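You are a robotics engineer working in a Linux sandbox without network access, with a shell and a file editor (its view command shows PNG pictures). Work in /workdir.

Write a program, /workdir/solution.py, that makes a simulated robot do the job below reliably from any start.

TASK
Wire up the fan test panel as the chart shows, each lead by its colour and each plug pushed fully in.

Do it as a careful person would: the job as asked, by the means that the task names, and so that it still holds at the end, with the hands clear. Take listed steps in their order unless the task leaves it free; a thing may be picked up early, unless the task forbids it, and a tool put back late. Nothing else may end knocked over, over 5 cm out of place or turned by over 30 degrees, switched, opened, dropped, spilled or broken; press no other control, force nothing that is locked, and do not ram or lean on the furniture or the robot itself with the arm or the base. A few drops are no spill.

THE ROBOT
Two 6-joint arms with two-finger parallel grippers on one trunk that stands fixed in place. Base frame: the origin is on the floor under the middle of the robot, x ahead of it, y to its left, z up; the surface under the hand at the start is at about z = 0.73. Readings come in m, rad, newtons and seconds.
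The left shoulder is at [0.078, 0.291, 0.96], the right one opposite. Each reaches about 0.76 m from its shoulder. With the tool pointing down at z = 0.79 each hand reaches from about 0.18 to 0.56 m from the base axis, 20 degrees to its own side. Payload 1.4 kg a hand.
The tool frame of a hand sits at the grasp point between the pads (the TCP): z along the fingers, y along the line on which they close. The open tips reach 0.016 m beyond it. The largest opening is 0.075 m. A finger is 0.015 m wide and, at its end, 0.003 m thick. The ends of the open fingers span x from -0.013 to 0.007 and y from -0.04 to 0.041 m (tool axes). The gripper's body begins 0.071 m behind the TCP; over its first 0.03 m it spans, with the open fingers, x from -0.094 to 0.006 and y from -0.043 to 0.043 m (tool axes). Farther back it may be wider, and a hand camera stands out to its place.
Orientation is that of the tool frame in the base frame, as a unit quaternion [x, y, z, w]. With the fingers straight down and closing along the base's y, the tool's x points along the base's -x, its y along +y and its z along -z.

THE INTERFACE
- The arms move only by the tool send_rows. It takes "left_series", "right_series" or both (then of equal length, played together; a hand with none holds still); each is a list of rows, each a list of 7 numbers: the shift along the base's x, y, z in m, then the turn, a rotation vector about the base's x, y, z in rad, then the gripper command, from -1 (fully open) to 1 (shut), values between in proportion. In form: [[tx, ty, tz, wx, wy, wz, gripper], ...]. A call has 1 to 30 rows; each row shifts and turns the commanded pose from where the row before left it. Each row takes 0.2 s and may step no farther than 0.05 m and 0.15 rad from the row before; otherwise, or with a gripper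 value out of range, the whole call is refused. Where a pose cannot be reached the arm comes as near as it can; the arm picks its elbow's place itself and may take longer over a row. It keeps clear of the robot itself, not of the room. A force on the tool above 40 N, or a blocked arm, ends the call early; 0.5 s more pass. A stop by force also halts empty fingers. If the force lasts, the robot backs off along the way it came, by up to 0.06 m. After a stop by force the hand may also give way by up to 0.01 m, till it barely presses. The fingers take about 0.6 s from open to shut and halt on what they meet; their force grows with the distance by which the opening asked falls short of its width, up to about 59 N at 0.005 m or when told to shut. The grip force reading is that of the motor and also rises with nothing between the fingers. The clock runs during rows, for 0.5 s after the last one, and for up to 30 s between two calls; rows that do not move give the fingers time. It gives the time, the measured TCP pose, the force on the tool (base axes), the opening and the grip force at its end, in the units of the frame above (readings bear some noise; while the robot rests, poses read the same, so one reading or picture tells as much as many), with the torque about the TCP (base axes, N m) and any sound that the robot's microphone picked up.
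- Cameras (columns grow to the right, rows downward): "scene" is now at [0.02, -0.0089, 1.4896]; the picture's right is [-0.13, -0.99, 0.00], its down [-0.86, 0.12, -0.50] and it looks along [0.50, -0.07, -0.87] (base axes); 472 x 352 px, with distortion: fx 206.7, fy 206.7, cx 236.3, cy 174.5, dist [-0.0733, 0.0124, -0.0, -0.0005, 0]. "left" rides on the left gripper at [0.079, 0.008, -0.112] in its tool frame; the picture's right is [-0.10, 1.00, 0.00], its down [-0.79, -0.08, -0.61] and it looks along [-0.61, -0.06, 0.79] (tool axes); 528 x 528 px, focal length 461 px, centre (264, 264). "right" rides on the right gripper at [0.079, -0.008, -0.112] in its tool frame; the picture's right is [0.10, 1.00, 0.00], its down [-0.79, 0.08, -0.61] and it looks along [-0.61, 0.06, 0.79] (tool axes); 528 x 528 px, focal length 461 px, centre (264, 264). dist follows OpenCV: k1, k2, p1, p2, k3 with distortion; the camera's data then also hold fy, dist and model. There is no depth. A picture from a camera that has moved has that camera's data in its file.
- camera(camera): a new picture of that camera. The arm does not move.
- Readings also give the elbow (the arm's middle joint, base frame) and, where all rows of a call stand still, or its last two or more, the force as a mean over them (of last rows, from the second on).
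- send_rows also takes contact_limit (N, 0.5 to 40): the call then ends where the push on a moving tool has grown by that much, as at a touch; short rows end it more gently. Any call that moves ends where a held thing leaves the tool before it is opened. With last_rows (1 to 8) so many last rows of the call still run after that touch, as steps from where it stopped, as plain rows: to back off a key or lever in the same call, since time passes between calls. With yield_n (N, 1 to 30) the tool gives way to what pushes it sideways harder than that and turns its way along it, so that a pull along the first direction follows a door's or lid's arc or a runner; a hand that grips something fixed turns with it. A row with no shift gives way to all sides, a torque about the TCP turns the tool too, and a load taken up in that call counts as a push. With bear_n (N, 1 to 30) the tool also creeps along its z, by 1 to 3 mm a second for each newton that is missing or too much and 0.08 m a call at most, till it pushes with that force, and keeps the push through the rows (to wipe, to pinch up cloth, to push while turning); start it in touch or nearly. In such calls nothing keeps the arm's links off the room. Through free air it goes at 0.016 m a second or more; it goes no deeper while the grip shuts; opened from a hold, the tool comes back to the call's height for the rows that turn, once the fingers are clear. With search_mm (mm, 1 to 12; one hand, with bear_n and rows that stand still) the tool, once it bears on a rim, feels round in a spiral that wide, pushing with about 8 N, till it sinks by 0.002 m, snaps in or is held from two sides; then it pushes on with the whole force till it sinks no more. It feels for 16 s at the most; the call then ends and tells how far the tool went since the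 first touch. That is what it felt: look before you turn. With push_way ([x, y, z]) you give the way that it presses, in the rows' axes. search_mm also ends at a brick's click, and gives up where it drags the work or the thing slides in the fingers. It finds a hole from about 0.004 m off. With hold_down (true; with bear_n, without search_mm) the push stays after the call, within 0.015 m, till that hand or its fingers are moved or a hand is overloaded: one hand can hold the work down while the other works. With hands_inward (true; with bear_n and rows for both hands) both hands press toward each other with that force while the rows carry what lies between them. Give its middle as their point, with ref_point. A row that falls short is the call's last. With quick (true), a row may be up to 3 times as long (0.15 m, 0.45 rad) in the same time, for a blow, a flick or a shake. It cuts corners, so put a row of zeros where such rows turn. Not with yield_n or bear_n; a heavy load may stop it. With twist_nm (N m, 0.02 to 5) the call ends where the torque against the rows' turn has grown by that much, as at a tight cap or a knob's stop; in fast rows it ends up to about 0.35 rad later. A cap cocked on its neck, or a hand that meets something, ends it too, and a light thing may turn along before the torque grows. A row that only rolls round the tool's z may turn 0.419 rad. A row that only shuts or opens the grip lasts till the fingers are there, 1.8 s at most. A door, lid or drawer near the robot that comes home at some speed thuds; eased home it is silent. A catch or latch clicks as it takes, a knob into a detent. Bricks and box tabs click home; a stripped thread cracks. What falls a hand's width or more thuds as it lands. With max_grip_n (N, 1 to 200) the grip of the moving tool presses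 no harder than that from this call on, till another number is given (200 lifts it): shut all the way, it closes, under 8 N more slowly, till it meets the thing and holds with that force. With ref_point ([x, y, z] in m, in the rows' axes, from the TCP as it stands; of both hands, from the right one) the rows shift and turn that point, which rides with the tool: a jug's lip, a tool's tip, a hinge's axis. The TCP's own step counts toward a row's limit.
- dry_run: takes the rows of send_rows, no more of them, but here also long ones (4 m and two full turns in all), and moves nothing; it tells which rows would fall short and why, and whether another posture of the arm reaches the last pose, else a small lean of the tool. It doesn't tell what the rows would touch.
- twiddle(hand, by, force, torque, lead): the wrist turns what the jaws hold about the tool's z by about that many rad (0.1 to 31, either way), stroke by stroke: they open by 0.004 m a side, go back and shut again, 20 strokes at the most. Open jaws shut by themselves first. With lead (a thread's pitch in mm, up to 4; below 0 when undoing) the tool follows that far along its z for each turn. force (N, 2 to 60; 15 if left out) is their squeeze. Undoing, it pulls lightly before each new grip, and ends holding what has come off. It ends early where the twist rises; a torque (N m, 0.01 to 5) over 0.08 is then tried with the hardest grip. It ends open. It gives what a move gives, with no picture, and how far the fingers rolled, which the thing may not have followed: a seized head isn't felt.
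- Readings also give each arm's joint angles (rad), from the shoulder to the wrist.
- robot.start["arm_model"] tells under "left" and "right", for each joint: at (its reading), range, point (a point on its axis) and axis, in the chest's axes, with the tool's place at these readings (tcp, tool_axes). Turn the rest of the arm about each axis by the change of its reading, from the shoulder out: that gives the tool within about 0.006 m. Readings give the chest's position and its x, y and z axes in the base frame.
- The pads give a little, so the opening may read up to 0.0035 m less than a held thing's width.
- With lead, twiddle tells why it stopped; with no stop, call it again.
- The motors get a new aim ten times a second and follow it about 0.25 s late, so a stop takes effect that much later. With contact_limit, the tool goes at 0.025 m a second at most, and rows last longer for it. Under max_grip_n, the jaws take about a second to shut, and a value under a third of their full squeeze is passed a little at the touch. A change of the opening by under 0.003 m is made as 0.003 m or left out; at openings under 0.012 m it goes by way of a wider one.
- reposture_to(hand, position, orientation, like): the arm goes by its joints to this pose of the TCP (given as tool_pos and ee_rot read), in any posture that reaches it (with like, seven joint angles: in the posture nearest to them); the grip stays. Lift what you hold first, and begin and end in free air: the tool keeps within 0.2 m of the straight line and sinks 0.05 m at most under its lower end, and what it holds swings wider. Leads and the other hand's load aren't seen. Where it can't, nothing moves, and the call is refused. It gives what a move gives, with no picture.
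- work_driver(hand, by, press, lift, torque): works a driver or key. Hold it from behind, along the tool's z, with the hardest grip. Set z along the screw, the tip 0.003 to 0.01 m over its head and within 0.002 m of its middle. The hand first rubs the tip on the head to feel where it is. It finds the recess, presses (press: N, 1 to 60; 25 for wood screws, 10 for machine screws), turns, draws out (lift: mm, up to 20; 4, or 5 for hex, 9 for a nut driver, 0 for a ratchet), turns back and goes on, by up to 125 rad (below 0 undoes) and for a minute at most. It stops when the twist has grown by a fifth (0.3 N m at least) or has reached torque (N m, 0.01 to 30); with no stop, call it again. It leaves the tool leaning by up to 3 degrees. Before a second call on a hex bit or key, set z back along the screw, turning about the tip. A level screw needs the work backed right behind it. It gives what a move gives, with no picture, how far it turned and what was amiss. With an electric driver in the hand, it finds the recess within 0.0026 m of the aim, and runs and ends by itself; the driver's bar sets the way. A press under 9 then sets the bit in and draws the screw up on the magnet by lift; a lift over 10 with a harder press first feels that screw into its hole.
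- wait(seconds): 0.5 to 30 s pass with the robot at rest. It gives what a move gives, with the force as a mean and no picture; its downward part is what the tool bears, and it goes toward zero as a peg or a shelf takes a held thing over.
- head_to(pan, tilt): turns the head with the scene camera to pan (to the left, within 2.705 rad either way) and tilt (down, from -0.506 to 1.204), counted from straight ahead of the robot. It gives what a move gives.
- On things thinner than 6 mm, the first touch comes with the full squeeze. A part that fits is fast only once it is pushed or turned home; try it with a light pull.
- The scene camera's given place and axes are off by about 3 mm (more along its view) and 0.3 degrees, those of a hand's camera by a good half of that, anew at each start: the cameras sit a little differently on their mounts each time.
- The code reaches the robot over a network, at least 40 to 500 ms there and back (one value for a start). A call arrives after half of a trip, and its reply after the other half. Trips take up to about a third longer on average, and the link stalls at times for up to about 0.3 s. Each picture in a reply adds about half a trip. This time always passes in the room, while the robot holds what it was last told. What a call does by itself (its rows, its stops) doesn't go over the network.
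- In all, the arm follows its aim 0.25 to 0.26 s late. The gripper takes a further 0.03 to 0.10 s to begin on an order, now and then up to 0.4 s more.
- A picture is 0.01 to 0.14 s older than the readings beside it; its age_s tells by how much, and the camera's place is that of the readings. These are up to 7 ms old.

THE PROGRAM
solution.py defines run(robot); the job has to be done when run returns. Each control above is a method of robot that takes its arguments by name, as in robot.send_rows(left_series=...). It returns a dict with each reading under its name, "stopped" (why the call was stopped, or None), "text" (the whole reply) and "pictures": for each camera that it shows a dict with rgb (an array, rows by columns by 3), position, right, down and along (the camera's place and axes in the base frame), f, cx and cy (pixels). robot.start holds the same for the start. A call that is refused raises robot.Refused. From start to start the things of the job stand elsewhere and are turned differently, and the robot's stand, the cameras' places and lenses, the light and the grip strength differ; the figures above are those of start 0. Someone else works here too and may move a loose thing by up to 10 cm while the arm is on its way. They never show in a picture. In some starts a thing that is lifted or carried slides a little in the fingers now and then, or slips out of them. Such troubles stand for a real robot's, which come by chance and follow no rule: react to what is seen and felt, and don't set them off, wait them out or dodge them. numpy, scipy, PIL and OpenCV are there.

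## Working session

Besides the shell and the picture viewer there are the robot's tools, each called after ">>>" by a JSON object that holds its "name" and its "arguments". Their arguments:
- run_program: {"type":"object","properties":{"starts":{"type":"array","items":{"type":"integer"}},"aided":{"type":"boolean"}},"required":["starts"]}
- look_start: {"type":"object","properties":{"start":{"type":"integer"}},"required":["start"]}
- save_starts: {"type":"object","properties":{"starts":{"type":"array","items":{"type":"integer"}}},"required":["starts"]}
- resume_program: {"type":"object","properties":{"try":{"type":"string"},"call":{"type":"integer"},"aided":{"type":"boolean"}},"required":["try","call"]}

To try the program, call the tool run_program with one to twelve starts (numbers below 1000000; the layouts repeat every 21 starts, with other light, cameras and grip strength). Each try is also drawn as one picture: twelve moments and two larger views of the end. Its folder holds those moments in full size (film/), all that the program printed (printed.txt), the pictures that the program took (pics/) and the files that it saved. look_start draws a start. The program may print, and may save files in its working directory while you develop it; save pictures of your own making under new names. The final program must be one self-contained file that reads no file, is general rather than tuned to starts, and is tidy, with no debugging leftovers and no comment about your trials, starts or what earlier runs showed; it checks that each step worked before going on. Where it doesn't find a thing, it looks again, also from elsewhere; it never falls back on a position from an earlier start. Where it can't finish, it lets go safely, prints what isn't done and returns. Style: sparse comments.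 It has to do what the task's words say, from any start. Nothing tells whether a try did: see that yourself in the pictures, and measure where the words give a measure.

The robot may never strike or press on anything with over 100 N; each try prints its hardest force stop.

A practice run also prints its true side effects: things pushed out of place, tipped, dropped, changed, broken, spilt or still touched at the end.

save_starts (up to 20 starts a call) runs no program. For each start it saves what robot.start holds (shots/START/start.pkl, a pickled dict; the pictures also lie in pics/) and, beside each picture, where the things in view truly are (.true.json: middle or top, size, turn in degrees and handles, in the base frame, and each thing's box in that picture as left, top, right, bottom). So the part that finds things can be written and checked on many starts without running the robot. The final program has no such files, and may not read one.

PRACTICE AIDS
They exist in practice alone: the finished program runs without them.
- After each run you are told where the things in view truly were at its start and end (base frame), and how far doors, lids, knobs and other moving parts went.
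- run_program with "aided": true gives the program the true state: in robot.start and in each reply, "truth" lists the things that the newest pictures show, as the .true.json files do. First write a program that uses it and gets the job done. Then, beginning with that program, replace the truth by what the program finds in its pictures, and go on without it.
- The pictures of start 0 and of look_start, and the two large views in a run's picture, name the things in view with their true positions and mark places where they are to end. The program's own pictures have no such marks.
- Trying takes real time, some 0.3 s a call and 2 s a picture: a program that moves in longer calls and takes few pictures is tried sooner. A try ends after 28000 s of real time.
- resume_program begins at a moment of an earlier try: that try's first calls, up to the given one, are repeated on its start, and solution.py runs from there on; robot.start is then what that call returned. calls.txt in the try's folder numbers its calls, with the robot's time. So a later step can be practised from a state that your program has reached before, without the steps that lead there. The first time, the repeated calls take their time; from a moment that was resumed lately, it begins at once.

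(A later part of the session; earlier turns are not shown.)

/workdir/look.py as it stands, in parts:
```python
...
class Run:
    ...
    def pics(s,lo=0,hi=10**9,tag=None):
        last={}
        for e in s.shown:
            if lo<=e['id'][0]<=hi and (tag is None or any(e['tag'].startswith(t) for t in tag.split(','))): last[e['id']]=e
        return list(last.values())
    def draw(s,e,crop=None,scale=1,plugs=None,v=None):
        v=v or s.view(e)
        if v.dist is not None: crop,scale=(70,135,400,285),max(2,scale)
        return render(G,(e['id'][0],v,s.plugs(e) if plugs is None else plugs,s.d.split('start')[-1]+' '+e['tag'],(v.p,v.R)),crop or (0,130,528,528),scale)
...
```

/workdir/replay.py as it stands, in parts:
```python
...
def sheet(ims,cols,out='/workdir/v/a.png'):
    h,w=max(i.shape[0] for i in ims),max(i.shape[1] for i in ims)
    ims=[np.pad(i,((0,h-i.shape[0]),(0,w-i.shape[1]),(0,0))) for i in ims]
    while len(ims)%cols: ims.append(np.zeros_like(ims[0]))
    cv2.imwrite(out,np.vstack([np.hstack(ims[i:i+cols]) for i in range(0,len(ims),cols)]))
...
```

```bash
cd /workdir; cat > g66.py <<'E'
from look import *
ims=[]
for n,c in [('016_start12',566),('016_start12',578),('016_start12',603),('016_start12',620),('016_start13',199),('016_start13',211),('016_start3',275),('016_start3',285),('016_start3',572),('015_start8',224)]:
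    r=Run(n); a=r.pics(0,c+3,'cord')[-1]; b=r.pics(a['id'][0],10**6,'hover cord')[0]
    ims+=[r.draw(a),r.draw(b)]
sheet(ims,4)
E
python3 g66.py
```

```text
(no output)
```

View /workdir/v/a.png

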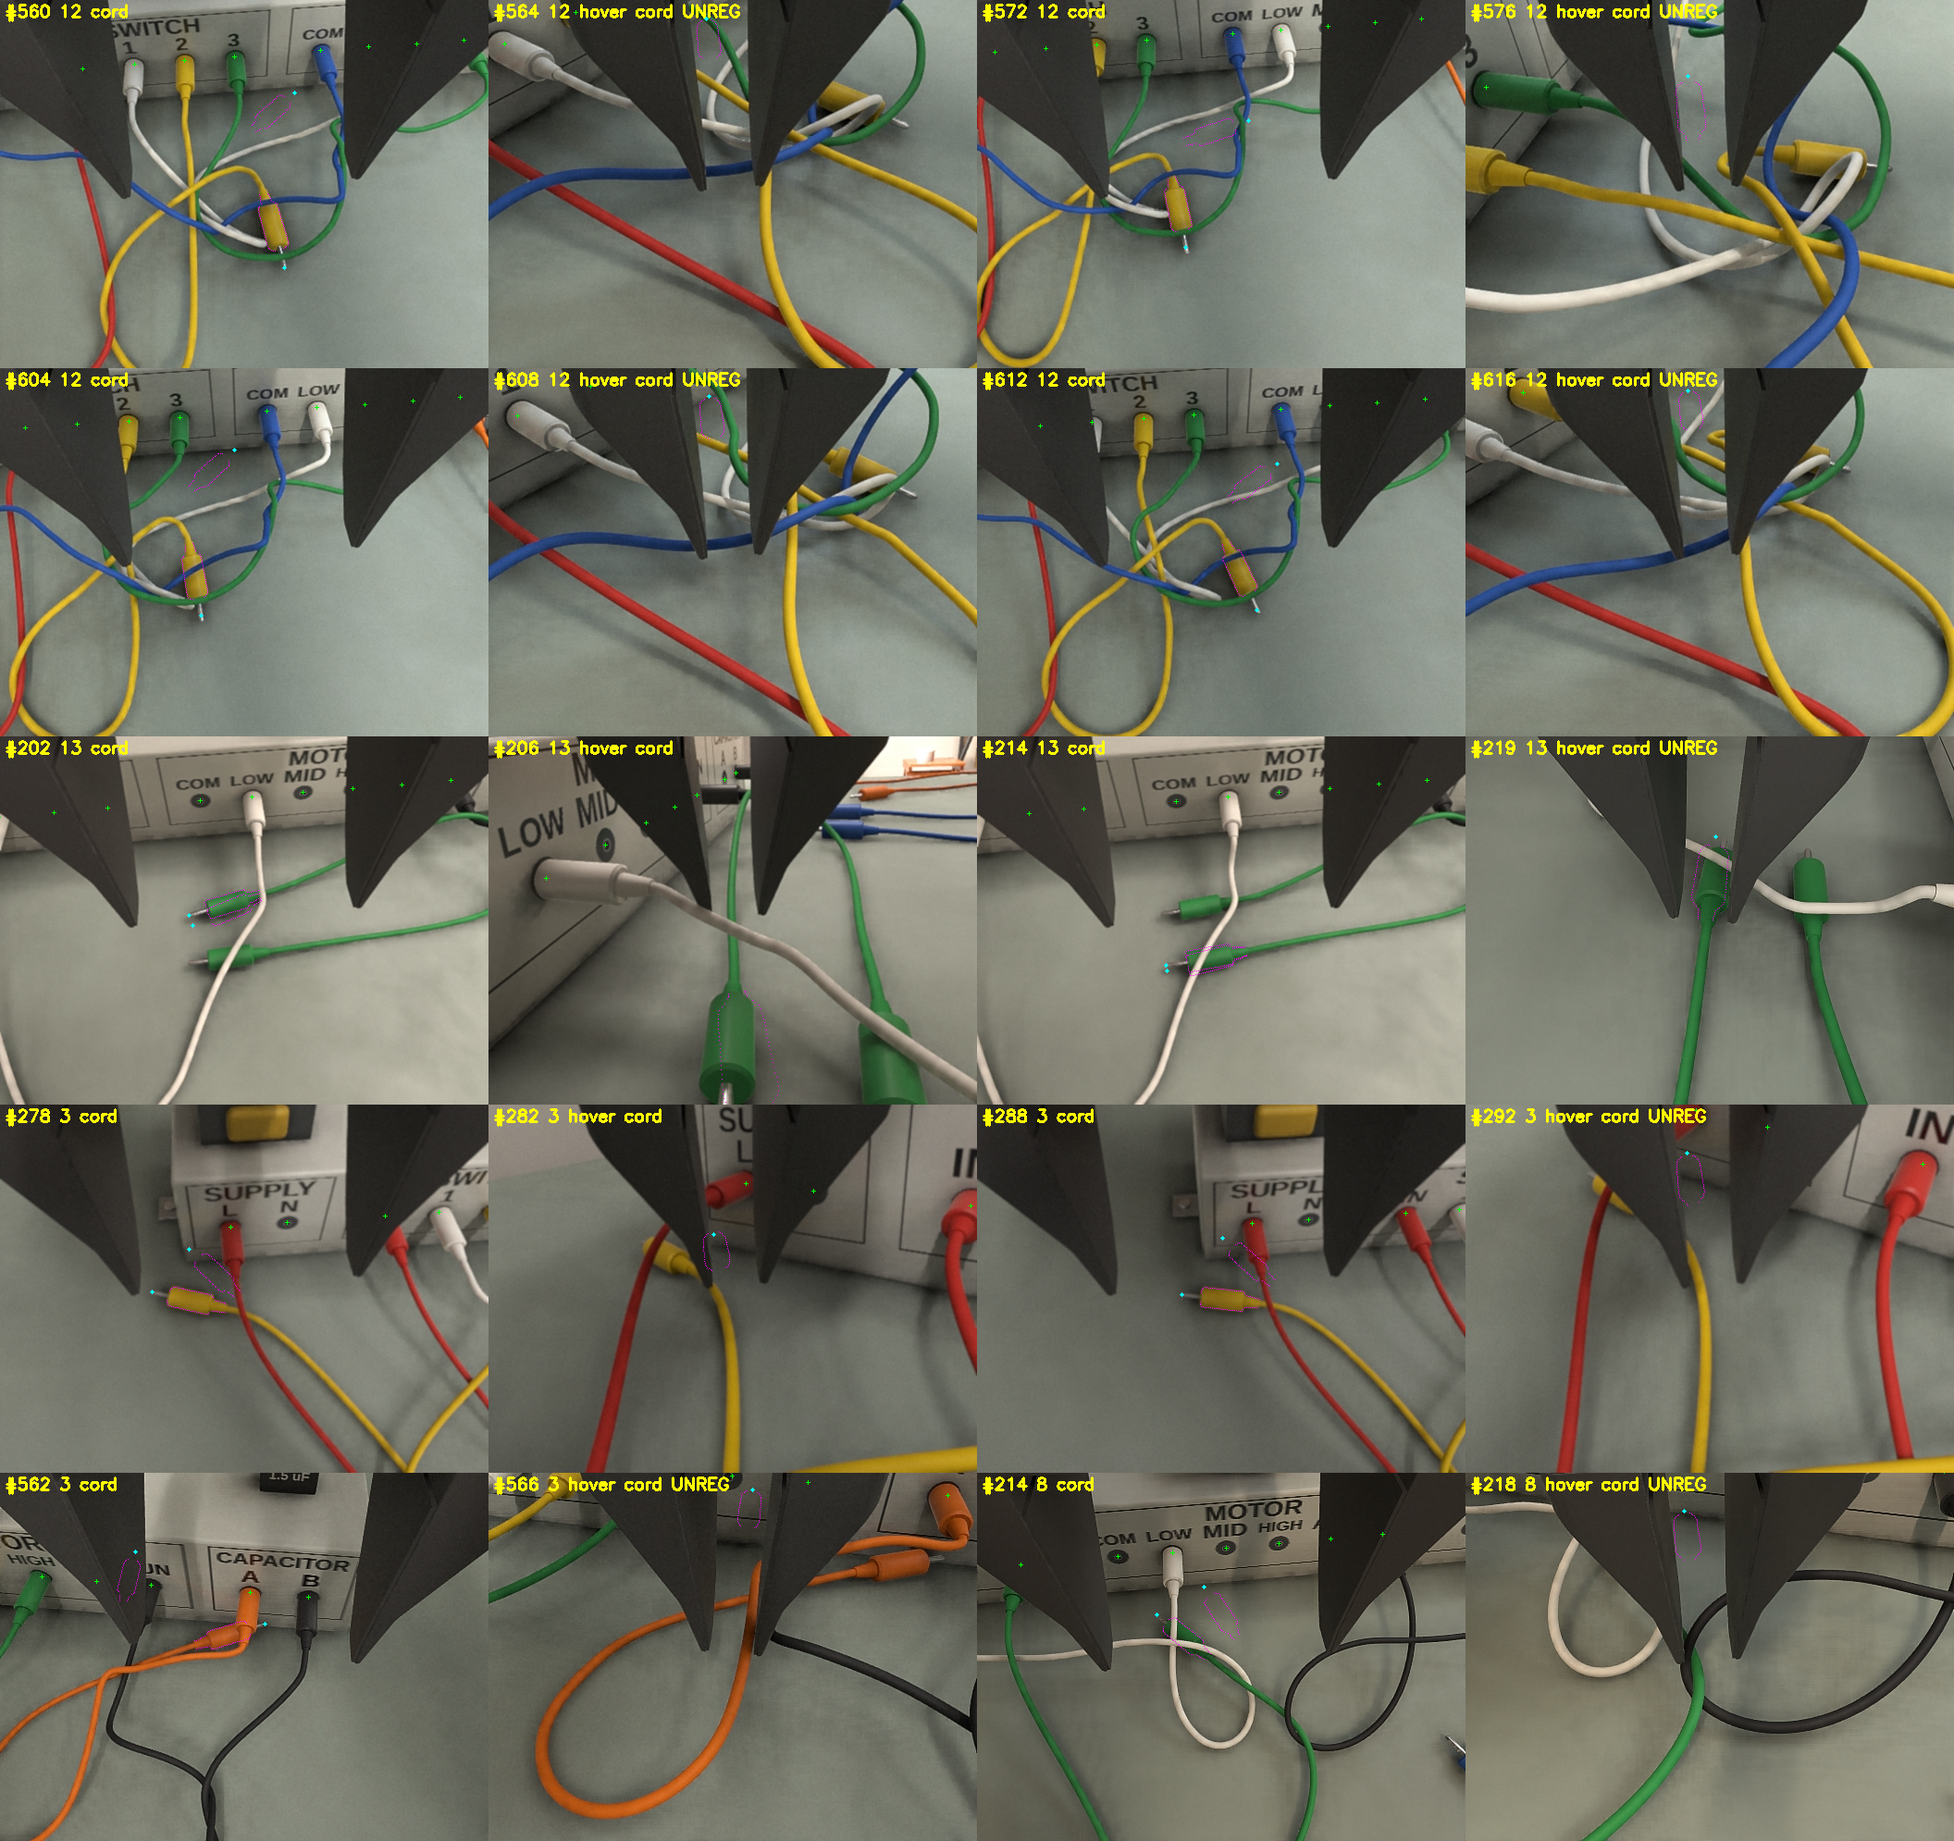

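```bash
cd /workdir; cat > g67.py <<'E'
from look import *
ims=[]
for spec in sys.argv[1:]:
    n,lo,hi,cnt=spec.split(':'); r=Run('016_start'+n if '_' not in n else n); es=r.pics(int(lo),int(hi)); cnt=int(cnt)
    es=[es[i] for i in sorted(set(np.linspace(0,len(es)-1,cnt).round().astype(int)))]
    own=[cv2.resize(r.draw(e),(400,300),interpolation=cv2.INTER_AREA) for e in es]; ims+=own+[np.zeros_like(own[0])]*(-len(own)%5)
sheet(ims,5)
E
python3 g67.py 12:228:252:5 12:360:392:5 12:478:505:5 3:383:415:5 5:281:345:10; grep -E "^(fits|SETBACK|PLAN)" runs/016_start12/notes.txt | sed -n 38,46p
```

```text
PLAN yellow [-56.55 229.22   6.72] 7.959 MID by cord try 0 cover 2.089
PLAN yellow [-196.44   41.77    6.77] 110.241 MID by cord try 0 cover 2.378
fits 0.400 0.500 [-1.49  1.65  6.72]
fits 0.413 0.432 [-1.7   0.68 -1.36]
fits 0.357 0.386 [-0.37  0.7   0.01]
PLAN red [-71.77 214.     6.21] 57.876 IN  try 0 cover 0.000
fits 0.920 0.929 [ 2.    3.67 -0.68]
fits 0.920 0.940 [ 1.55 -0.14 -0.  ]
fits 0.898 0.902 [ 0.35 -0.2   0.62]
```

```bash
cd /workdir && wc -l src/*.py && cat src/e_task.py
```

```text
  309 src/a_base.py
  261 src/b_panel.py
  325 src/c_plugs.py
  273 src/d_arm.py
  674 src/e_task.py
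 1842 total
PITCH = np.radians(34)
OPENING = 0.026
CARRY_Z = 0.085
CORD_REACH = 0.3
TOUCH = 5.0
# How far the arm gives under a push without its readings showing it, in m for each newton.
FLEX = 0.00028
# A plug jams when its tail rides high, and the wrist gives that way under the push.
NOSE_UP = unit(X + 0.03 * Z)


class Hold:
    """A way for an arm to hold a lead: by the barrel, or by the cord at a length behind the shoulder."""

    def __init__(self, arm, pitch=PITCH, length=None, flip=0.0):
        self.arm, self.pitch, self.length, self.flip = arm, pitch, length, flip
        self.opening = 0.016 if length else OPENING

    def pose(self, plug, up=0.0, back=0.0):
        if self.length:
            R = attitude(plug.yaw + self.flip, self.pitch)
            p = plug.shoulder - heading(plug.yaw) * (self.length + back) - R @ (FINGER[4] + FINGER[5]) / 2
            return np.r_[p[:2], 0.0165 + up], R
        p = plug.points([-0.032, 0, 0.0105] + np.array([0.02, 0, 0.004]) * (PITCH - self.pitch))
        return p + up * Z - back * heading(plug.yaw), attitude(plug.yaw, self.pitch * (1 - plug.tilt / PITCH))

    @property
    def hanging(self):
        """How high the hand has to rise for the plug to come clear of the other leads."""
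        return self.length + PIN if self.length else CARRY_Z - 0.017

    def laying(self, plug):
        """Poses that lay the held plug down there; a hanging one touches first and is drawn back."""
        if self.length:
            return [self.pose(plug, self.hanging * t + 0.003, -0.01 - 0.6 * self.length * t) for t in (1, 0.5, 0)] + [self.pose(plug, 0.003)]
        return [self.pose(plug, up) for up in (self.hanging, 0.03, 0.001)]

    def fits(self, plug, boxes):
        return (clearance(self.pose(plug), self.opening, boxes) > 0.004
                and clearance(self.pose(plug), self.opening, PANEL[1:2]) > (0.004 if self.pitch == PITCH else 0.018)
                and self.arm.reaches(self.pose(plug), self.pose(plug, self.hanging)))


def plug_pose(held, tip):
    """The tool's pose in which the held plug points at the panel with its pin ending there."""
    R = attitude(0, PITCH)
    R = turn(np.cross(R @ held.way, NOSE_UP)) @ R
    return tip - R @ held.tip, R


def plug_box(k):
    return socket(k) + np.array([[-BARREL - RELIEF, -0.008, -0.008], [0, 0.008, 0.008]])


def hindrance(sockets, plug):
    """How much a lead wired to these sockets would lie in the way of a loose plug."""
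    middle, half = SOCKET_Y[sockets].mean(), abs(np.diff(SOCKET_Y[sockets])[0]) / 2
    angles = np.linspace(0, np.pi, 40)
    loop = np.c_[-0.03 - np.sqrt(max(0.19 ** 2 - half ** 2, 0.001)) * np.sin(angles), middle + half * np.cos(angles)]
    apart = np.linalg.norm(loop - plug.middle[:2], axis=1).min()
    return np.exp(-(apart / 0.03) ** 2) + 0.3 * (abs(plug.middle[1] - middle) < half)


def hoisting(arm, start, landing):
    """Poses that raise a lead by its plug till the other one hangs free, and let that down at the landing."""
    def at(x, y, z, pitch):
        return np.array([x, y, z]), attitude(0, pitch)

    for top, y in itertools.product((0.47, 0.42), np.linspace(start, landing, 4)):
        poses = [at(-0.12, y, 0.25, PITCH), at(-0.12, y, top, 1.05), at(-0.07, landing, top, 1.05),
                 at(-0.16, landing, 0.33, 0.85), at(-0.17, landing, 0.2, PITCH)]
        if arm.reaches(*poses):
            return poses
    return None


class Bench:
    """What the robot knows of the panel and the leads, and how it looks for more."""

    def __init__(self, robot):
        self.robot = robot
        chest = np.array(robot.start['chest position'])
        chains = {side: Chain(robot.start['arm_model'][side], chest) for side in ('left', 'right')}
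        self.calibration = Calibration(chains)
        self.arms = [Arm(robot, side, chain, self.calibration) for side, chain in chains.items()]
        self.lettering = Lettering()
        self.chart = None
        self.taken, self.snapped, self.done = set(), set(), set()
        self.places, self.tried, self.laid, self.trapped = {}, [], None, {}

    @property
    def boxes(self):
        return PANEL + [WALL] + [plug_box(k) for k in self.taken]

    def sockets(self, colour):
        return [k for k, own in enumerate(self.chart) if own == colour]

    def free_sockets(self, colour):
        return [k for k in self.sockets(colour) if k not in self.taken]

    def together(self, rows, settle=0):
        count = max(map(len, rows)) + settle
        reply = self.robot.send_rows(**{arm.side + '_series': own + arm.still(count - len(own))
                                        for arm, own in zip(self.arms, rows)})
        for arm in self.arms:
            arm.take_in(reply)

    def rest_joints(self, arm):
        return arm.chain.inverse(np.array([0.27, 0.47 * arm.sign, 1.02]), attitude(0, 0.25), arm.chain.at)

    def park(self, arm):
        if not arm.parked:
            goal = self.calibration.pose(arm.side, self.rest_joints(arm), np.zeros(2))
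            arm.move(*arm.route(goal, self.boxes))
            arm.parked = True

    def use(self, arm):
        for other in self.arms:
            if other is not arm:
                self.park(other)

    def nearest_arms(self, place):
        side = self.calibration.to_base(place, np.eye(3))[0][1]
        return sorted(self.arms, key=lambda arm: -arm.sign * side)

    def head_view(self):
        view = View(self.robot.camera(camera='scene')['pictures']['scene'])
        view.p, view.R = self.calibration.to_panel(view.p, view.R)
        return view

    def find_panel(self):
        self.together([arm.rows_to(self.rest_joints(arm)) for arm in self.arms])
        for pan, tilt in ((0.0, 0.9), (0.2, 0.8), (-0.2, 0.8), (0.0, 0.7), (0.35, 0.9), (0.1, 1.0)):
            self.robot.head_to(pan=pan, tilt=tilt)
            view = View(self.robot.camera(camera='scene')['pictures']['scene'])
            score, origin, yaw = locate_panel(view)
            note('panel', score, origin * 1000, yaw)
            self.calibration.x[:4] = *origin, yaw
            view.p, view.R = self.calibration.to_panel(view.p, view.R)
            self.chart = read_chart(view) if score > 0.1 else None
            if self.chart:
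                return self.note_places(view)
        raise Setback('the panel or its chart was not found')

    def note_places(self, view):
        """Rough places of the loose plugs from a head picture; the table's rim and the robot's shadows count for less."""
        for arm in self.arms:
            hand = view.project(hand_points(*arm.pose, arm.width)).astype(np.int32)
            cv2.fillConvexPoly(view.free, cv2.convexHull(hand), 0)
        for colour in {self.chart[k] for k in range(len(NAMES)) if k not in self.taken}:
            plugs = find_plugs(view, colour, self.boxes, (-0.1, 0.03), (0.2, 0.54))
            for plug in plugs:
                plug.score *= ramp(abs(plug.middle[1]), 0.7, 0.4) * ramp(plug.middle[0], -0.4, -0.18)
            self.places[colour] = sorted(plugs, key=lambda plug: -plug.score)[:4]
            note(colour, *[np.r_[plug.middle[:2] * 1000, np.degrees(plug.yaw), plug.score] for plug in self.places[colour]])
        show(view, *[plug for plugs in self.places.values() for plug in plugs[:2]], tag='scene')

    def calibrate(self):
        """Both hands look at the panel from a few sides."""
        shots = {arm: [] for arm in self.arms}
        middle = -self.calibration.x[1]
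        for x, y, z, pitch, grip in ((-0.15, 0.25, 0.15, 30, GAP), (-0.15, 0.14, 0.17, 15, 0), (-0.11, 0.2, 0.09, 30, 0)):
            self.together([arm.rows((np.array([x, y * arm.sign + middle / 2, z]), attitude(0, np.radians(pitch))), grip=grip)
                           for arm in self.arms], settle=2)
            for arm, own in shots.items():
                own.append(arm.shoot())
                if len(own) == 2:
                    arm.mount = locate_fingers([shot[:2] for shot in own], arm.mount)
                for shot in [] if len(own) < 2 else own if len(own) == 2 else own[-1:]:
                    self.look(arm, shot)

    def look(self, arm, shot=None):
        view = arm.look(self.lettering, shot)
        if view.registered and len(view.empty) >= 3 and not self.taken and not arm.held:
            self.lettering.learn(view)
        show(view)
        return view

    def overview_pose(self, arm, place):
        out = self.calibration.to_base(place, np.eye(3))[0] - arm.chain.points[0]
        for share, pitch, back in itertools.product((0, 0.5, 1), (0, 10, 20), (0.06, 0.02, 0.1, -0.02)):
            yaw = share * np.arctan2(out[1], out[0])
            p = place - heading(yaw) * (back + 0.003 * pitch)
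            pose = np.array([min(p[0], -0.1), min(p[1], 0.55), 0.165]), attitude(yaw, np.radians(pitch))
            if arm.reaches(pose) and clearance(pose, GAP, self.boxes) > 0.015:
                return pose
        return None

    def overview(self, arms, place):
        """A view from above by the first of these arms that gets there."""
        for arm in arms:
            pose = self.overview_pose(arm, place)
            if pose:
                self.use(arm)
                arm.move(*arm.route(pose, self.boxes), grip=GAP, settle=1)
                return self.look(arm)
        return None

    def tries_at(self, plug):
        return sum(old.colour == plug.colour and norm(old.middle - plug.middle) < 0.015 for old in self.tried)

    def survey(self, colour, arms, place):
        """Looks from above for loose plugs of that colour. Gives the view and the plugs."""
        view = self.overview(arms, place)
        plugs = lying_plugs(view, colour, self.boxes, place, 0.17) if view else []
        note('found', colour, *[np.r_[plug.middle * 1000, np.degrees(plug.yaw), plug.score] for plug in plugs])
        show(view, *plugs, tag='lying ' + colour) if view else None  # dev
        plugs = [plug for plug in plugs if plug.score > 0.7 * plugs[0].score][:len(self.free_sockets(colour))]
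        others = [old for old in self.places[colour] if all(norm(old.middle - plug.middle) > 0.025 for plug in plugs)]
        for old in others:
            if len(plugs) == len(self.free_sockets(colour)):
                old.score = 0.0
            elif norm(old.middle - place) < 0.12:
                old.score *= 0.4
        self.places[colour] = plugs + [old for old in others if old.score > 0.12]
        return view, [plug for plug in plugs if self.tries_at(plug) < 4]

    def refresh(self):
        for arm in self.arms:
            self.park(arm)
        self.note_places(self.head_view())

    def search_places(self, colour):
        """Where to look for a lead's plugs: where they last were, where the head sees them, then everywhere."""
        for fresh in (False, True):
            if fresh:
                self.refresh()
            hints = list(self.places[colour])
            while hints:
                near = [plug for plug in hints if norm(plug.middle - hints[0].middle) < 0.12][:2]
                hints = [plug for plug in hints if plug not in near]
                yield np.mean([plug.middle for plug in near], 0), near
        for y, x in itertools.product(np.arange(0.5, -0.51, -0.125), (-0.06, -0.22)):
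            yield np.array([x, y, AXIS_Z]), []

    def socket_gaps(self, view, sockets):
        """For each of these sockets in full view, how far its plug stands off the face; infinite if it is empty."""
        gaps = {}
        for k in sockets if view.registered else []:
            if k in view.empty:
                gaps[k] = np.inf
            elif (view.at(view.project(socket(k) - np.outer([0, 0.02, 0.04], X)), view.free) > 0.99).all():
                fit = fit_plug(view, Plug(self.chart[k], socket(k) - 0.002 * X, X), [0.004, 0.0004, 0.0004, 0.02, 0.02], False)
                if fit and fit.score > 0.7:
                    gaps[k] = -fit.shoulder[0]
        note('gaps', {NAMES[k]: round(gap * 1000, 1) for k, gap in gaps.items()})
        return gaps


class Wiring(Bench):
    # Planning

    def traps(self, wired, colour):
        """Whether a wired lead lies over another one that is too short to reach its own sockets if they link."""
        own = SOCKET_Y[self.sockets(wired)]
        return (abs(own.mean() - SOCKET_Y[self.sockets(colour)].mean()) > 0.33
                and any(own.min() - 0.03 < plug.middle[1] < own.max() + 0.03 for plug in self.places[colour][:2]))

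    def order(self):
        """The leads in the order in which they get least in each other's way. Black and white are hard to see in a heap."""
        def cost(first, later):
            way = [plug.middle[1] for plug in self.places[first][:2]] + list(SOCKET_Y[self.sockets(first)])
            return (1 if later in HUES else 3) * (self.traps(first, later) + sum(
                hindrance(self.sockets(first), plug) + 0.2 * (min(way) < plug.middle[1] < max(way)) for plug in self.places[later][:2]))

        costs = {pair: cost(*pair) for pair in itertools.permutations(COLOURS, 2)}
        return min(itertools.permutations(COLOURS), key=lambda order: sum(map(costs.get, itertools.combinations(order, 2))))

    def can_insert(self, arm, k):
        return arm.reaches(*((socket(k) + [x, 0, 0.01], attitude(0, PITCH)) for x in (-0.028, -0.072)), margin=0.12)

    def inserting_hold(self, plug, k):
        """A hold by which one arm can take the plug straight to the socket, if there is one."""
        for arm in sorted(self.nearest_arms((plug.middle + socket(k)) / 2), key=lambda arm: arm.parked):
            if self.can_insert(arm, k) and Hold(arm).fits(plug, self.boxes):
                return Hold(arm)
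        return None

    def pairing(self, plugs, sockets, trouble=lambda plug: 0.0):
        """Which plug goes first, and where: one that is easy to take, and so that the other is neither crossed nor dragged."""
        def cost(pair):
            plug, k = pair
            total = trouble(plug) + 0.4 * (not self.inserting_hold(plug, k)) + 0.2 * norm(plug.shoulder - socket(k))
            others = [other for other in plugs + self.places[plug.colour] if norm(other.middle - plug.middle) > 0.025]
            for other, m in itertools.product(others[:1], set(sockets) - {k}):
                side = plug.middle[1] - other.middle[1]
                total += 0.6 * (side * (SOCKET_Y[k] - SOCKET_Y[m]) < 0) + 0.1 * (side * (SOCKET_Y[k] - other.middle[1]) < 0)
                total += 0.2 * (norm(other.shoulder - socket(k)) > CORD_REACH)
            return total

        return min(itertools.product(plugs, sockets), key=cost)

    def spot(self, colour):
        """A view with loose plugs of that colour in it, and those plugs."""
        for place, hints in self.search_places(colour):
            arms = self.nearest_arms(place)
            if hints:
                plug, k = self.pairing([Plug(colour, hint.shoulder, X) for hint in hints], self.free_sockets(colour))
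< truncated lines 306-387 >
... hold = direct or next((hold for hold in holds if hold.fits(plug, self.boxes) and self.spots(plug, hold, [k])), None)
        hold, held = (self.cord_hold(view, plug, k) if by_cord or not hold else None) or (hold, plug)
        self.tried.append(plug)
        if not hold:
            raise Setback('no hand gets at the plug')
        return hold, held

    # Handling

    def pick(self, hold, plug):
        arm = hold.arm
        self.use(arm)
        way = arm.route(hold.pose(plug, 0.065), self.boxes)
        for _ in range(3):
            arm.move(*way, hold.pose(plug, 0.025), grip=OPENING, settle=1)
            view = self.look(arm)
            fit = refit(view, plug)
            show(view, fit, tag='hover')
            if fit is None:
                raise Setback('the plug is not where it was seen')
            note('hover', fit.score, (fit.shoulder - plug.shoulder) * 1000, np.degrees(wrap(fit.yaw - plug.yaw)), 'tilt', np.degrees(fit.tilt))
            settled = norm(fit.shoulder - plug.shoulder) < 0.007 and norm(fit.way - plug.way) < 0.12
            plug, way = fit, []
            if settled:
                break
        arm.reach(hold.pose(plug, 0.012), hold.pose(plug), step=0.012)
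        own = plug.into(*arm.pose)
        arm.set_grip(0)
        arm.held = arm.grasped = Plug(plug.colour, own.shoulder * [1, 0, 1], unit(own.way * [1, 0, 1]))
        if not 0.0105 < arm.width < 0.0133:
            raise Setback(f'the grip reads {arm.width * 1000:.1f} mm')
        back = next((back for back in (0.025, 0.012) if arm.reaches(hold.pose(plug, 0, back), hold.pose(plug, hold.hanging, back))), 0)
        arm.move(hold.pose(plug, 0.008, back), hold.pose(plug, hold.hanging, back), step=0.025)
        self.check_held(arm)

    def pinch(self, hold, plug):
        """Takes the cord and draws its plug out from under whatever lies on it."""
        arm = hold.arm
        self.use(arm)
        arm.move(*arm.route(hold.pose(plug, 0.065), self.boxes), hold.pose(plug, 0.03), grip=hold.opening, settle=1)
        view = self.look(arm)
        across = np.arange(-0.014, 0.0141, 0.0005)
        patch = plug.points(mesh(np.linspace(-0.006, 0.006, 5) - hold.length, across, 0))
        profile = gaussian_filter1d(view.at(view.project(patch), colours(view).of[plug.colour] * view.free).mean(0)[:, 0], 3)
        show(view, plug, tag='hover cord')
        note('cord', profile.max(), across[profile.argmax()] * 1000)
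        if profile.max() < 0.4:
            raise Setback('the cord is not where it was seen')
        plug = Plug(plug.colour, plug.points(Y * across[np.argmax(profile - 20 * abs(across))]), plug.way)
        arm.reach(hold.pose(plug, 0.012), hold.pose(plug), step=0.012)
        arm.set_grip(0)
        note('pinched', arm.width * 1000)
        if not 0.001 < arm.width < 0.006:
            raise Setback(f'the grip on the cord reads {arm.width * 1000:.1f} mm')
        back = next((back for back in (0.06, 0.04, 0.02) if arm.reaches(hold.pose(plug, 0.01, back), hold.pose(plug, hold.hanging, back))), 0)
        arm.move(hold.pose(plug, 0.012, back), hold.pose(plug, hold.hanging, back), step=0.02)
        show(self.look(arm), tag='drawn')  # dev
        if arm.width < 0.001:
            raise Setback('the cord has left the fingers')

    def check_held(self, arm):
        """Looks at the plug in the hand, since it may have slid."""
        view = self.look(arm)
        if arm.width < 0.009:
            raise Setback('the plug has left the fingers')
        guess = arm.grasped.out_of(*view.tool)
        fit = fit_plug(view, guess, [0.0012, 0.0005, 0.0012, 0.01, 0.02], False)
        wide = fit_plug(view, guess, [0.003, 0.0005, 0.004, 0.01, 0.12], False)
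        note('fits', fit and fit.score, wide and wide.score, wide and (wide.tip - guess.tip) * 1000)
        if wide and wide.score > max(0.5, fit.score + 0.25 if fit else 0):
            fit, arm.grasped = wide, wide.into(*view.tool)
            note('SLID', (wide.tip - guess.tip) * 1000)
        show(view, fit, tag='held')
        if fit and fit.score > 0.35:
            arm.held = fit.into(*view.tool)
        note('held', arm.held.shoulder * 1000, arm.held.way, 'tip', arm.tip * 1000)
        return view

    def carry(self, arm, goal):
        """Poses that take what the hand holds over the wired leads to above the goal, clear of the sockets."""
        p, R = arm.pose
        start, above = ((np.array([min(p[0], -0.1), p[1], max(p[2], CARRY_Z)]), R) for p, R in ((p, R), goal))
        start = start if arm.reaches(start, margin=0.0) else (p, R)
        return [start] + arm.route(above if arm.reaches(above, margin=0.0) else goal, self.boxes, start)

    def put_down(self, hold, spot):
        poses = hold.laying(spot)
        hold.arm.haul(*self.carry(hold.arm, poses[0]), poses[0])
        hold.arm.move(*poses[1:], step=0.03)
        self.let_go(hold.arm)
        self.places[spot.colour].insert(0, spot)

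    def let_go(self, arm):
        """Opens the fingers and draws them off by the first way that is within reach."""
        p, R = arm.pose
        arm.held, arm.push = None, np.zeros(6)
        arm.send(arm.rows_to(arm.q, grip=OPENING - 0.002) + arm.still(2))
        inward = 0.03 * np.sign(self.calibration.to_panel(arm.chain.points[0], R)[0][1] - p[1])
        for back, aside in ((1, 0), (0, 0), (1, inward)):
            poses = (p + R @ [0.008, 0, -0.02] * [back, back, 1], R), (np.r_[p[:2] + [-0.02 * back, aside], max(p[2], 0.05) + 0.045], R)
            if arm.reaches(*poses, margin=0.0):
                return arm.move(*poses, step=0.025)

    def approach(self, arm, k):
        """Ends with the pin just before the socket, the shoulder's backlash taken up the way the push will load it."""
        goal = plug_pose(arm.held, socket(k) + [-0.006, 0, -0.004])
        side = np.sign((self.calibration.to_base(*goal)[0] - arm.chain.points[0])[1])
        return [(goal[0] + [-0.03, 0.005 * side, 0.01], goal[1]), (goal[0] + [-0.008, 0.004 * side, 0], goal[1]), goal]

    def slide_held(self, arm, view, distance):
        """Moves the estimate of the held plug along the line of sight, where the picture tells least."""
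        ray = arm.tip - view.p
        shift = (ray / ray[0] * distance) @ arm.pose[1]
        arm.held, arm.grasped = (Plug(plug.colour, plug.shoulder + shift, plug.way) for plug in (arm.held, arm.grasped))

    def drive(self, arm, k, depth, force):
        """Pushes the plug along the socket's axis, bearing down more and more to free a jam. Tells whether it snapped."""
        base, rest = (arm.lead(*plug_pose(arm.held, socket(k) + X * x), arm.q)[0] for x in (depth + FLEX * force, depth))
        rows = arm.loaded(base, force, 0.04 * force)
        for share in (0.0, 0.06, 0.12, 0.18, 0.24):
            rows += arm.loaded(base, force, -share * force)
        return 'snap' in arm.send(rows + arm.loaded(rest, 1.0) + arm.still(1))[1]

    def touch(self, arm, goal):
        """Sets the pin on the face at the goal."""
        for _ in range(3):
            self.check_held(arm)
            if abs((attitude(0, PITCH) @ arm.held.way)[2]) > 0.25:
                raise Setback('the plug has turned in the fingers')
            arm.steer(goal)
            arm.press(TOUCH)
            view = self.check_held(arm)
            note('touch', (arm.tip - goal) * 1000)
            if abs(arm.tip[1] - goal[1]) < 0.0016:
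                arm.slide(goal[2])
                return view
            arm.press(0.0)
        raise Setback('the pin cannot be aimed')

    def enter(self, arm, k):
        """Gets the pin into the socket's mouth. Tells whether it has snapped home already."""
        poses = self.approach(arm, k)
        arm.haul(*self.carry(arm, poses[0]), poses[0])
        for offset in ([0, 0], [0, -0.8], [0, 1.5], [1.8, 0], [-1.8, 0], [0, -2.2]):
            arm.move(*self.approach(arm, k)[1:])
            view = self.touch(arm, socket(k) + np.r_[0, offset[0], offset[1] - 0.4] / 1000)
            touched = arm.tip[0]
            snapped = self.drive(arm, k, 0.006, 13)
            note('test', NAMES[k], 'touched', touched * 1000, 'tip', (arm.tip - socket(k)) * 1000, snapped)
            if snapped or arm.tip[0] > min(touched + 0.0035, 0.0065):
                return snapped
            self.slide_held(arm, view, float(np.clip(0.001 - touched, -0.002, 0.002)))
        raise Setback('the pin did not find the socket')

    def seat(self, arm, k, forces=(23, 27, 31, 34, 34)):
        """Pushes harder and harder till the plug snaps home."""
        for force in forces:
            snapped = self.drive(arm, k, 0.01, force)
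            off = arm.tip - socket(k)
            note('seat', force, 'tip', off * 1000, 'snap' * snapped)
            if snapped or off[0] < 0.003 or norm(off[1:]) > 0.009:
                break
        return snapped

    def insert(self, arm, k):
        snapped = self.enter(arm, k) or self.seat(arm, k)
        note('RESULT', NAMES[k], snapped)
        if not snapped and arm.tip[0] < 0.007:
            raise Setback('the plug did not go in')
        self.taken.add(k)
        if snapped:
            self.snapped.add(k)
        self.let_go(arm)

    def push_home(self, k, gap):
        """Takes a plug that sticks in its socket and pushes it again."""
        arm = next(arm for arm in self.nearest_arms(socket(k)) if self.can_insert(arm, k))
        plug = Plug(self.chart[k], socket(k) - X * gap, X)
        p, R = Hold(arm).pose(plug)
        self.use(arm)
        arm.move(*arm.route((p + [-0.02, 0, 0.045], R), self.boxes), grip=OPENING - 0.002, settle=1)
        self.look(arm)
        arm.reach((p + R @ [0.008, 0, -0.02], R), (p, R), step=0.015)
        own = plug.into(*arm.pose)
        arm.set_grip(0)
        arm.held = arm.grasped = Plug(plug.colour, own.shoulder * [1, 0, 1], own.way)
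        before = arm.tip[0]
        if arm.width > 0.009 and (self.seat(arm, k, (26, 31, 34)) or k in self.snapped and arm.tip[0] < before + 0.002):
            self.done.add(k)
        self.let_go(arm)

    def advance(self, colour):
        """One step with a lead: a plug goes into its socket, or to a place from which it can."""
        view, plugs = self.spot(colour)
        free = self.free_sockets(colour)
        plug, k = self.pairing(plugs, free, lambda plug: 0.5 * min(cover(view, plug), 2) + 0.3 * self.tries_at(plug))
        if self.laid and self.laid[1] in free:
            plug, k = next(((plug, self.laid[1]) for plug in plugs if norm(plug.middle - self.laid[0].middle) < 0.05), (plug, k))
        self.trapped.setdefault(colour, any(self.traps(self.chart[m], colour) for m in self.taken))
        direct, self.laid = self.inserting_hold(plug, k), None
        hold, held = self.choose_hold(view, plug, k, direct)
        spot = None if hold is direct else self.handy_spot(plug, hold, k)
        landing = self.trapped[colour] and len(free) == 2 and not hold.length and self.landing(plug, hold.arm, k)
        (self.pinch if hold.length else self.pick)(hold, held)
        self.places[colour].remove(plug)
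        if landing:
            note('HOIST', colour, landing.shoulder * 1000)
            hold.arm.haul(*hoisting(hold.arm, plug.middle[1], landing.middle[1]), film=self.film)
            self.places[colour], self.trapped[colour] = [landing], False
        if spot:
            note('MOVE', colour, NAMES[k], 'by cord' if hold.length else 'by barrel', spot.shoulder * 1000)
            self.put_down(hold, spot)
            self.laid = spot, k
        else:
            self.insert(hold.arm, k)

    def film(self):  # dev
        show(self.head_view(), tag='film')  # dev

    def recover(self):
        """Lays down whatever a hand holds and lifts the hand."""
        for arm in self.arms:
            p, R = arm.pose
            if arm.grip == 0 and arm.width > 0.001 and p[2] > 0.03:
                for x, own in itertools.product((min(p[0], -0.12), -0.1, p[0], p[0] + 0.04), (R, attitude(0, 0.23))):
                    poses = (np.r_[x, p[1:]], own), (np.r_[x, p[1], 0.021], own)
                    if arm.reaches(*poses, margin=0.0) and clearance(poses[1], OPENING, PANEL) > 0:
                        arm.send(arm.rows(*poses, step=0.03))
                        break
            if arm.held:
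                lying = arm.held.out_of(*arm.pose)
                self.places[lying.colour].insert(0, Plug(lying.colour, lying.shoulder, lying.way, 1.0))
            if arm.grip == 0 and arm.width > 0.001 or arm.pose[0][2] < 0.08:
                self.let_go(arm)
            arm.held = None

    def attempt(self, step, *arguments):
        try:
            return step(*arguments)
        except Setback as setback:
            note('SETBACK', setback)
            if isinstance(setback, Caught):
                self.trapped[self.tried[-1].colour] = True
        try:
            self.recover()
        except Setback as setback:
            note('SETBACK in recovery', setback)

    def inspect(self):
        """Looks at every plug in the panel; one that has come out is wired anew, one that stands off is pushed again."""
        gaps = {}
        for k in sorted(self.taken):
            for aside in (0.02, -0.02, 0.05):
                if k not in gaps:
                    place = socket(k) - 0.04 * X - aside * Y
                    view = self.attempt(self.overview, self.nearest_arms(place), place)
                    gaps = {**(self.socket_gaps(view, self.taken) if view else {}), **gaps}
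                    show(view, tag='inspect') if view else None  # dev
        for k in sorted(self.taken):
            if gaps.get(k) == np.inf:
                self.taken, self.snapped, self.done = (own - {k} for own in (self.taken, self.snapped, self.done))
            elif k in self.snapped and gaps.get(k, 0) < 0.0023:
                self.done.add(k)
            elif k not in self.done:
                note('PUSH AGAIN', NAMES[k], gaps.get(k))
                self.attempt(self.push_home, k, max(gaps.get(k, 0.003), 0))

    def work(self):
        self.find_panel()
        self.calibrate()
        order = self.order()
        note('ORDER', order)
        for _ in range(3):
            for colour in order:
                if self.free_sockets(colour) and self.taken:
                    self.attempt(self.refresh)
                for _ in range(10):
                    if self.free_sockets(colour):
                        self.attempt(self.advance, colour)
            self.inspect()
            if len(self.done) == len(NAMES):
                break
        for arm in self.arms:
            self.attempt(self.park, arm)
        show(self.head_view(), tag='end')  # dev


def run(robot):
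    job = Wiring(robot)
    try:
        job.work()
    except Setback as setback:
        print('Stopped:', setback)
    missing = [name for k, name in enumerate(NAMES) if k not in job.done]
    print('Not done: ' + ', '.join(missing) if missing else 'All leads are wired.')
```

```bash
cd /workdir && sed -n 300,392p src/e_task.py
```

```text
                arms.sort(key=lambda arm: not hold or arm is not hold.arm)
                place = place + Y * 0.03 * ((len(self.tried) + 1) % 3 - 1) * bool(self.tries_at(hints[0]))
            view, plugs = self.survey(colour, arms, place)
            if plugs:
                return view, plugs
        self.tried = []
        raise Setback(f'no loose {colour} plug was found')

    def spots(self, plug, hold, near):
        """Places on the table, within the cord's reach of these sockets, where the hold can lay the plug."""
        grid = mesh(np.arange(-0.17, -0.05, 0.02), np.arange(-0.44, 0.45, 0.02), AXIS_Z).reshape(-1, 3)
        grid = [p for p in grid if all(norm(p - socket(k)) < CORD_REACH + 0.04 for k in near)]
        for yaw in (1.3, 1.9) if hold.flip else (0.0, 0.6):
            spots = [Plug(plug.colour, p, heading(np.sign(plug.yaw) * yaw), 1.0) for p in grid]
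            spots = [spot for spot in spots if hold.fits(spot, self.boxes) and hold.arm.reaches(hold.laying(spot)[0])]
            if spots:
                return spots
        return []

    def handy(self, spots, k):
        """Those of the spots from which a plug can go straight to socket k, even if it comes to lie a little off."""
        return [spot for spot in spots if all(self.inserting_hold(Plug(spot.colour, spot.shoulder + [dx, dy, 0], heading(yaw)), k)
                                              for dx, dy, yaw in ((0.01, 0.02, -0.2), (-0.01, -0.02, 0.2)))] or spots

    def clearest(self, arm, spots, target):
        """Of the spots about the one nearest to the target, that with the least lying on it."""
        if not spots:
            raise Setback('no place to put the plug down')
        nearest = min(spots, key=lambda spot: norm(spot.shoulder - target))
        spots = [spot for spot in spots if abs(spot.shoulder[1] - nearest.shoulder[1]) < 0.14]
        view = self.overview([arm], np.mean([spot.middle for spot in spots], 0))
        if view is None:
            return nearest
        lead = np.where(view.free > 0, clutter(view), 0.2)

        def cost(spot):
            patch = view.project(spot.points(mesh(np.arange(-0.05, 0.02, 0.002), np.arange(-0.028, 0.029, 0.002), -0.003)))
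            return view.at(patch, lead, 0.2).mean() + 0.1 * norm(spot.shoulder - nearest.shoulder)

        best = min(spots, key=cost)
        show(view, best, tag='spot')
        return best

    def handy_spot(self, plug, hold, k):
        """A place to lay the plug on its way to socket k."""
        spots = self.spots(plug, hold, [m for m in self.sockets(plug.colour) if m in self.taken or m == k])
        return self.clearest(hold.arm, self.handy(spots, k), (plug.shoulder + socket(k) - 0.1 * X) / 2)

    def landing(self, plug, arm, k):
        """Where a hoisted lead's loose plug is to come down, if the held one goes to socket k."""
        spots = [Plug(plug.colour, np.array([-0.1, y, AXIS_Z]), X, 1.0) for y in SOCKET_Y[k] + np.arange(-0.2, 0.21, 0.02)]
        spots = [spot for spot in spots if hoisting(arm, plug.middle[1], spot.middle[1])]
        other, = set(self.sockets(plug.colour)) - {k}
        return self.clearest(arm, self.handy(spots, other), socket(k) - 0.1 * X) if spots else None

    def cord_hold(self, view, plug, k):
        """A hold on the plug's cord where that lies free, and the plug as if the cord were straight from there."""
        useless = set()
        for again in (False, True):
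            if again:
                place = trace_cord(view, plug)[-1]
                view = self.overview(self.nearest_arms(place), place) or view
            stretches = list(free_stretches(view, plug))
            stretches = stretches[4 * self.tries_at(plug):] + stretches[:4 * self.tries_at(plug)]
            for flip, (length, straight) in itertools.product((0.0, np.pi), stretches):
                for arm, pitch in itertools.product(self.nearest_arms(plug.middle), (0.23, 0.0, PITCH)):
                    hold = Hold(arm, pitch, length, flip)
                    if (arm, pitch, flip) not in useless and hold.fits(straight, self.boxes):
                        if self.spots(plug, hold, [k]):
                            show(view, plug, straight, tag='cord')
                            return hold, straight
                        useless.add((arm, pitch, flip))
        return None

    def choose_hold(self, view, plug, k, direct):
        """How to take the plug: by the barrel, or by the cord if the barrel is covered. What has failed is varied."""
        covered, tries = cover(view, plug), self.tries_at(plug)
        by_cord = tries % 3 != 2 if covered > 1 else tries % 2 == 1 if covered > 0.4 else tries >= 2
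        note('PLAN', plug.colour, plug.shoulder * 1000, np.degrees(plug.yaw), NAMES[k], 'by cord' * int(by_cord), 'try', tries, 'cover', covered)
        holds = (Hold(arm, pitch) for arm in self.nearest_arms(plug.middle) for pitch in (PITCH, 0.25, 0.0))
        hold = direct or next((hold for hold in holds if hold.fits(plug, self.boxes) and self.spots(plug, hold, [k])), None)
        hold, held = (self.cord_hold(view, plug, k) if by_cord or not hold else None) or (hold, plug)
        self.tried.append(plug)
        if not hold:
            raise Setback('no hand gets at the plug')
        return hold, held

    # Handling

    def pick(self, hold, plug):
        arm = hold.arm
        self.use(arm)
        way = arm.route(hold.pose(plug, 0.065), self.boxes)
```

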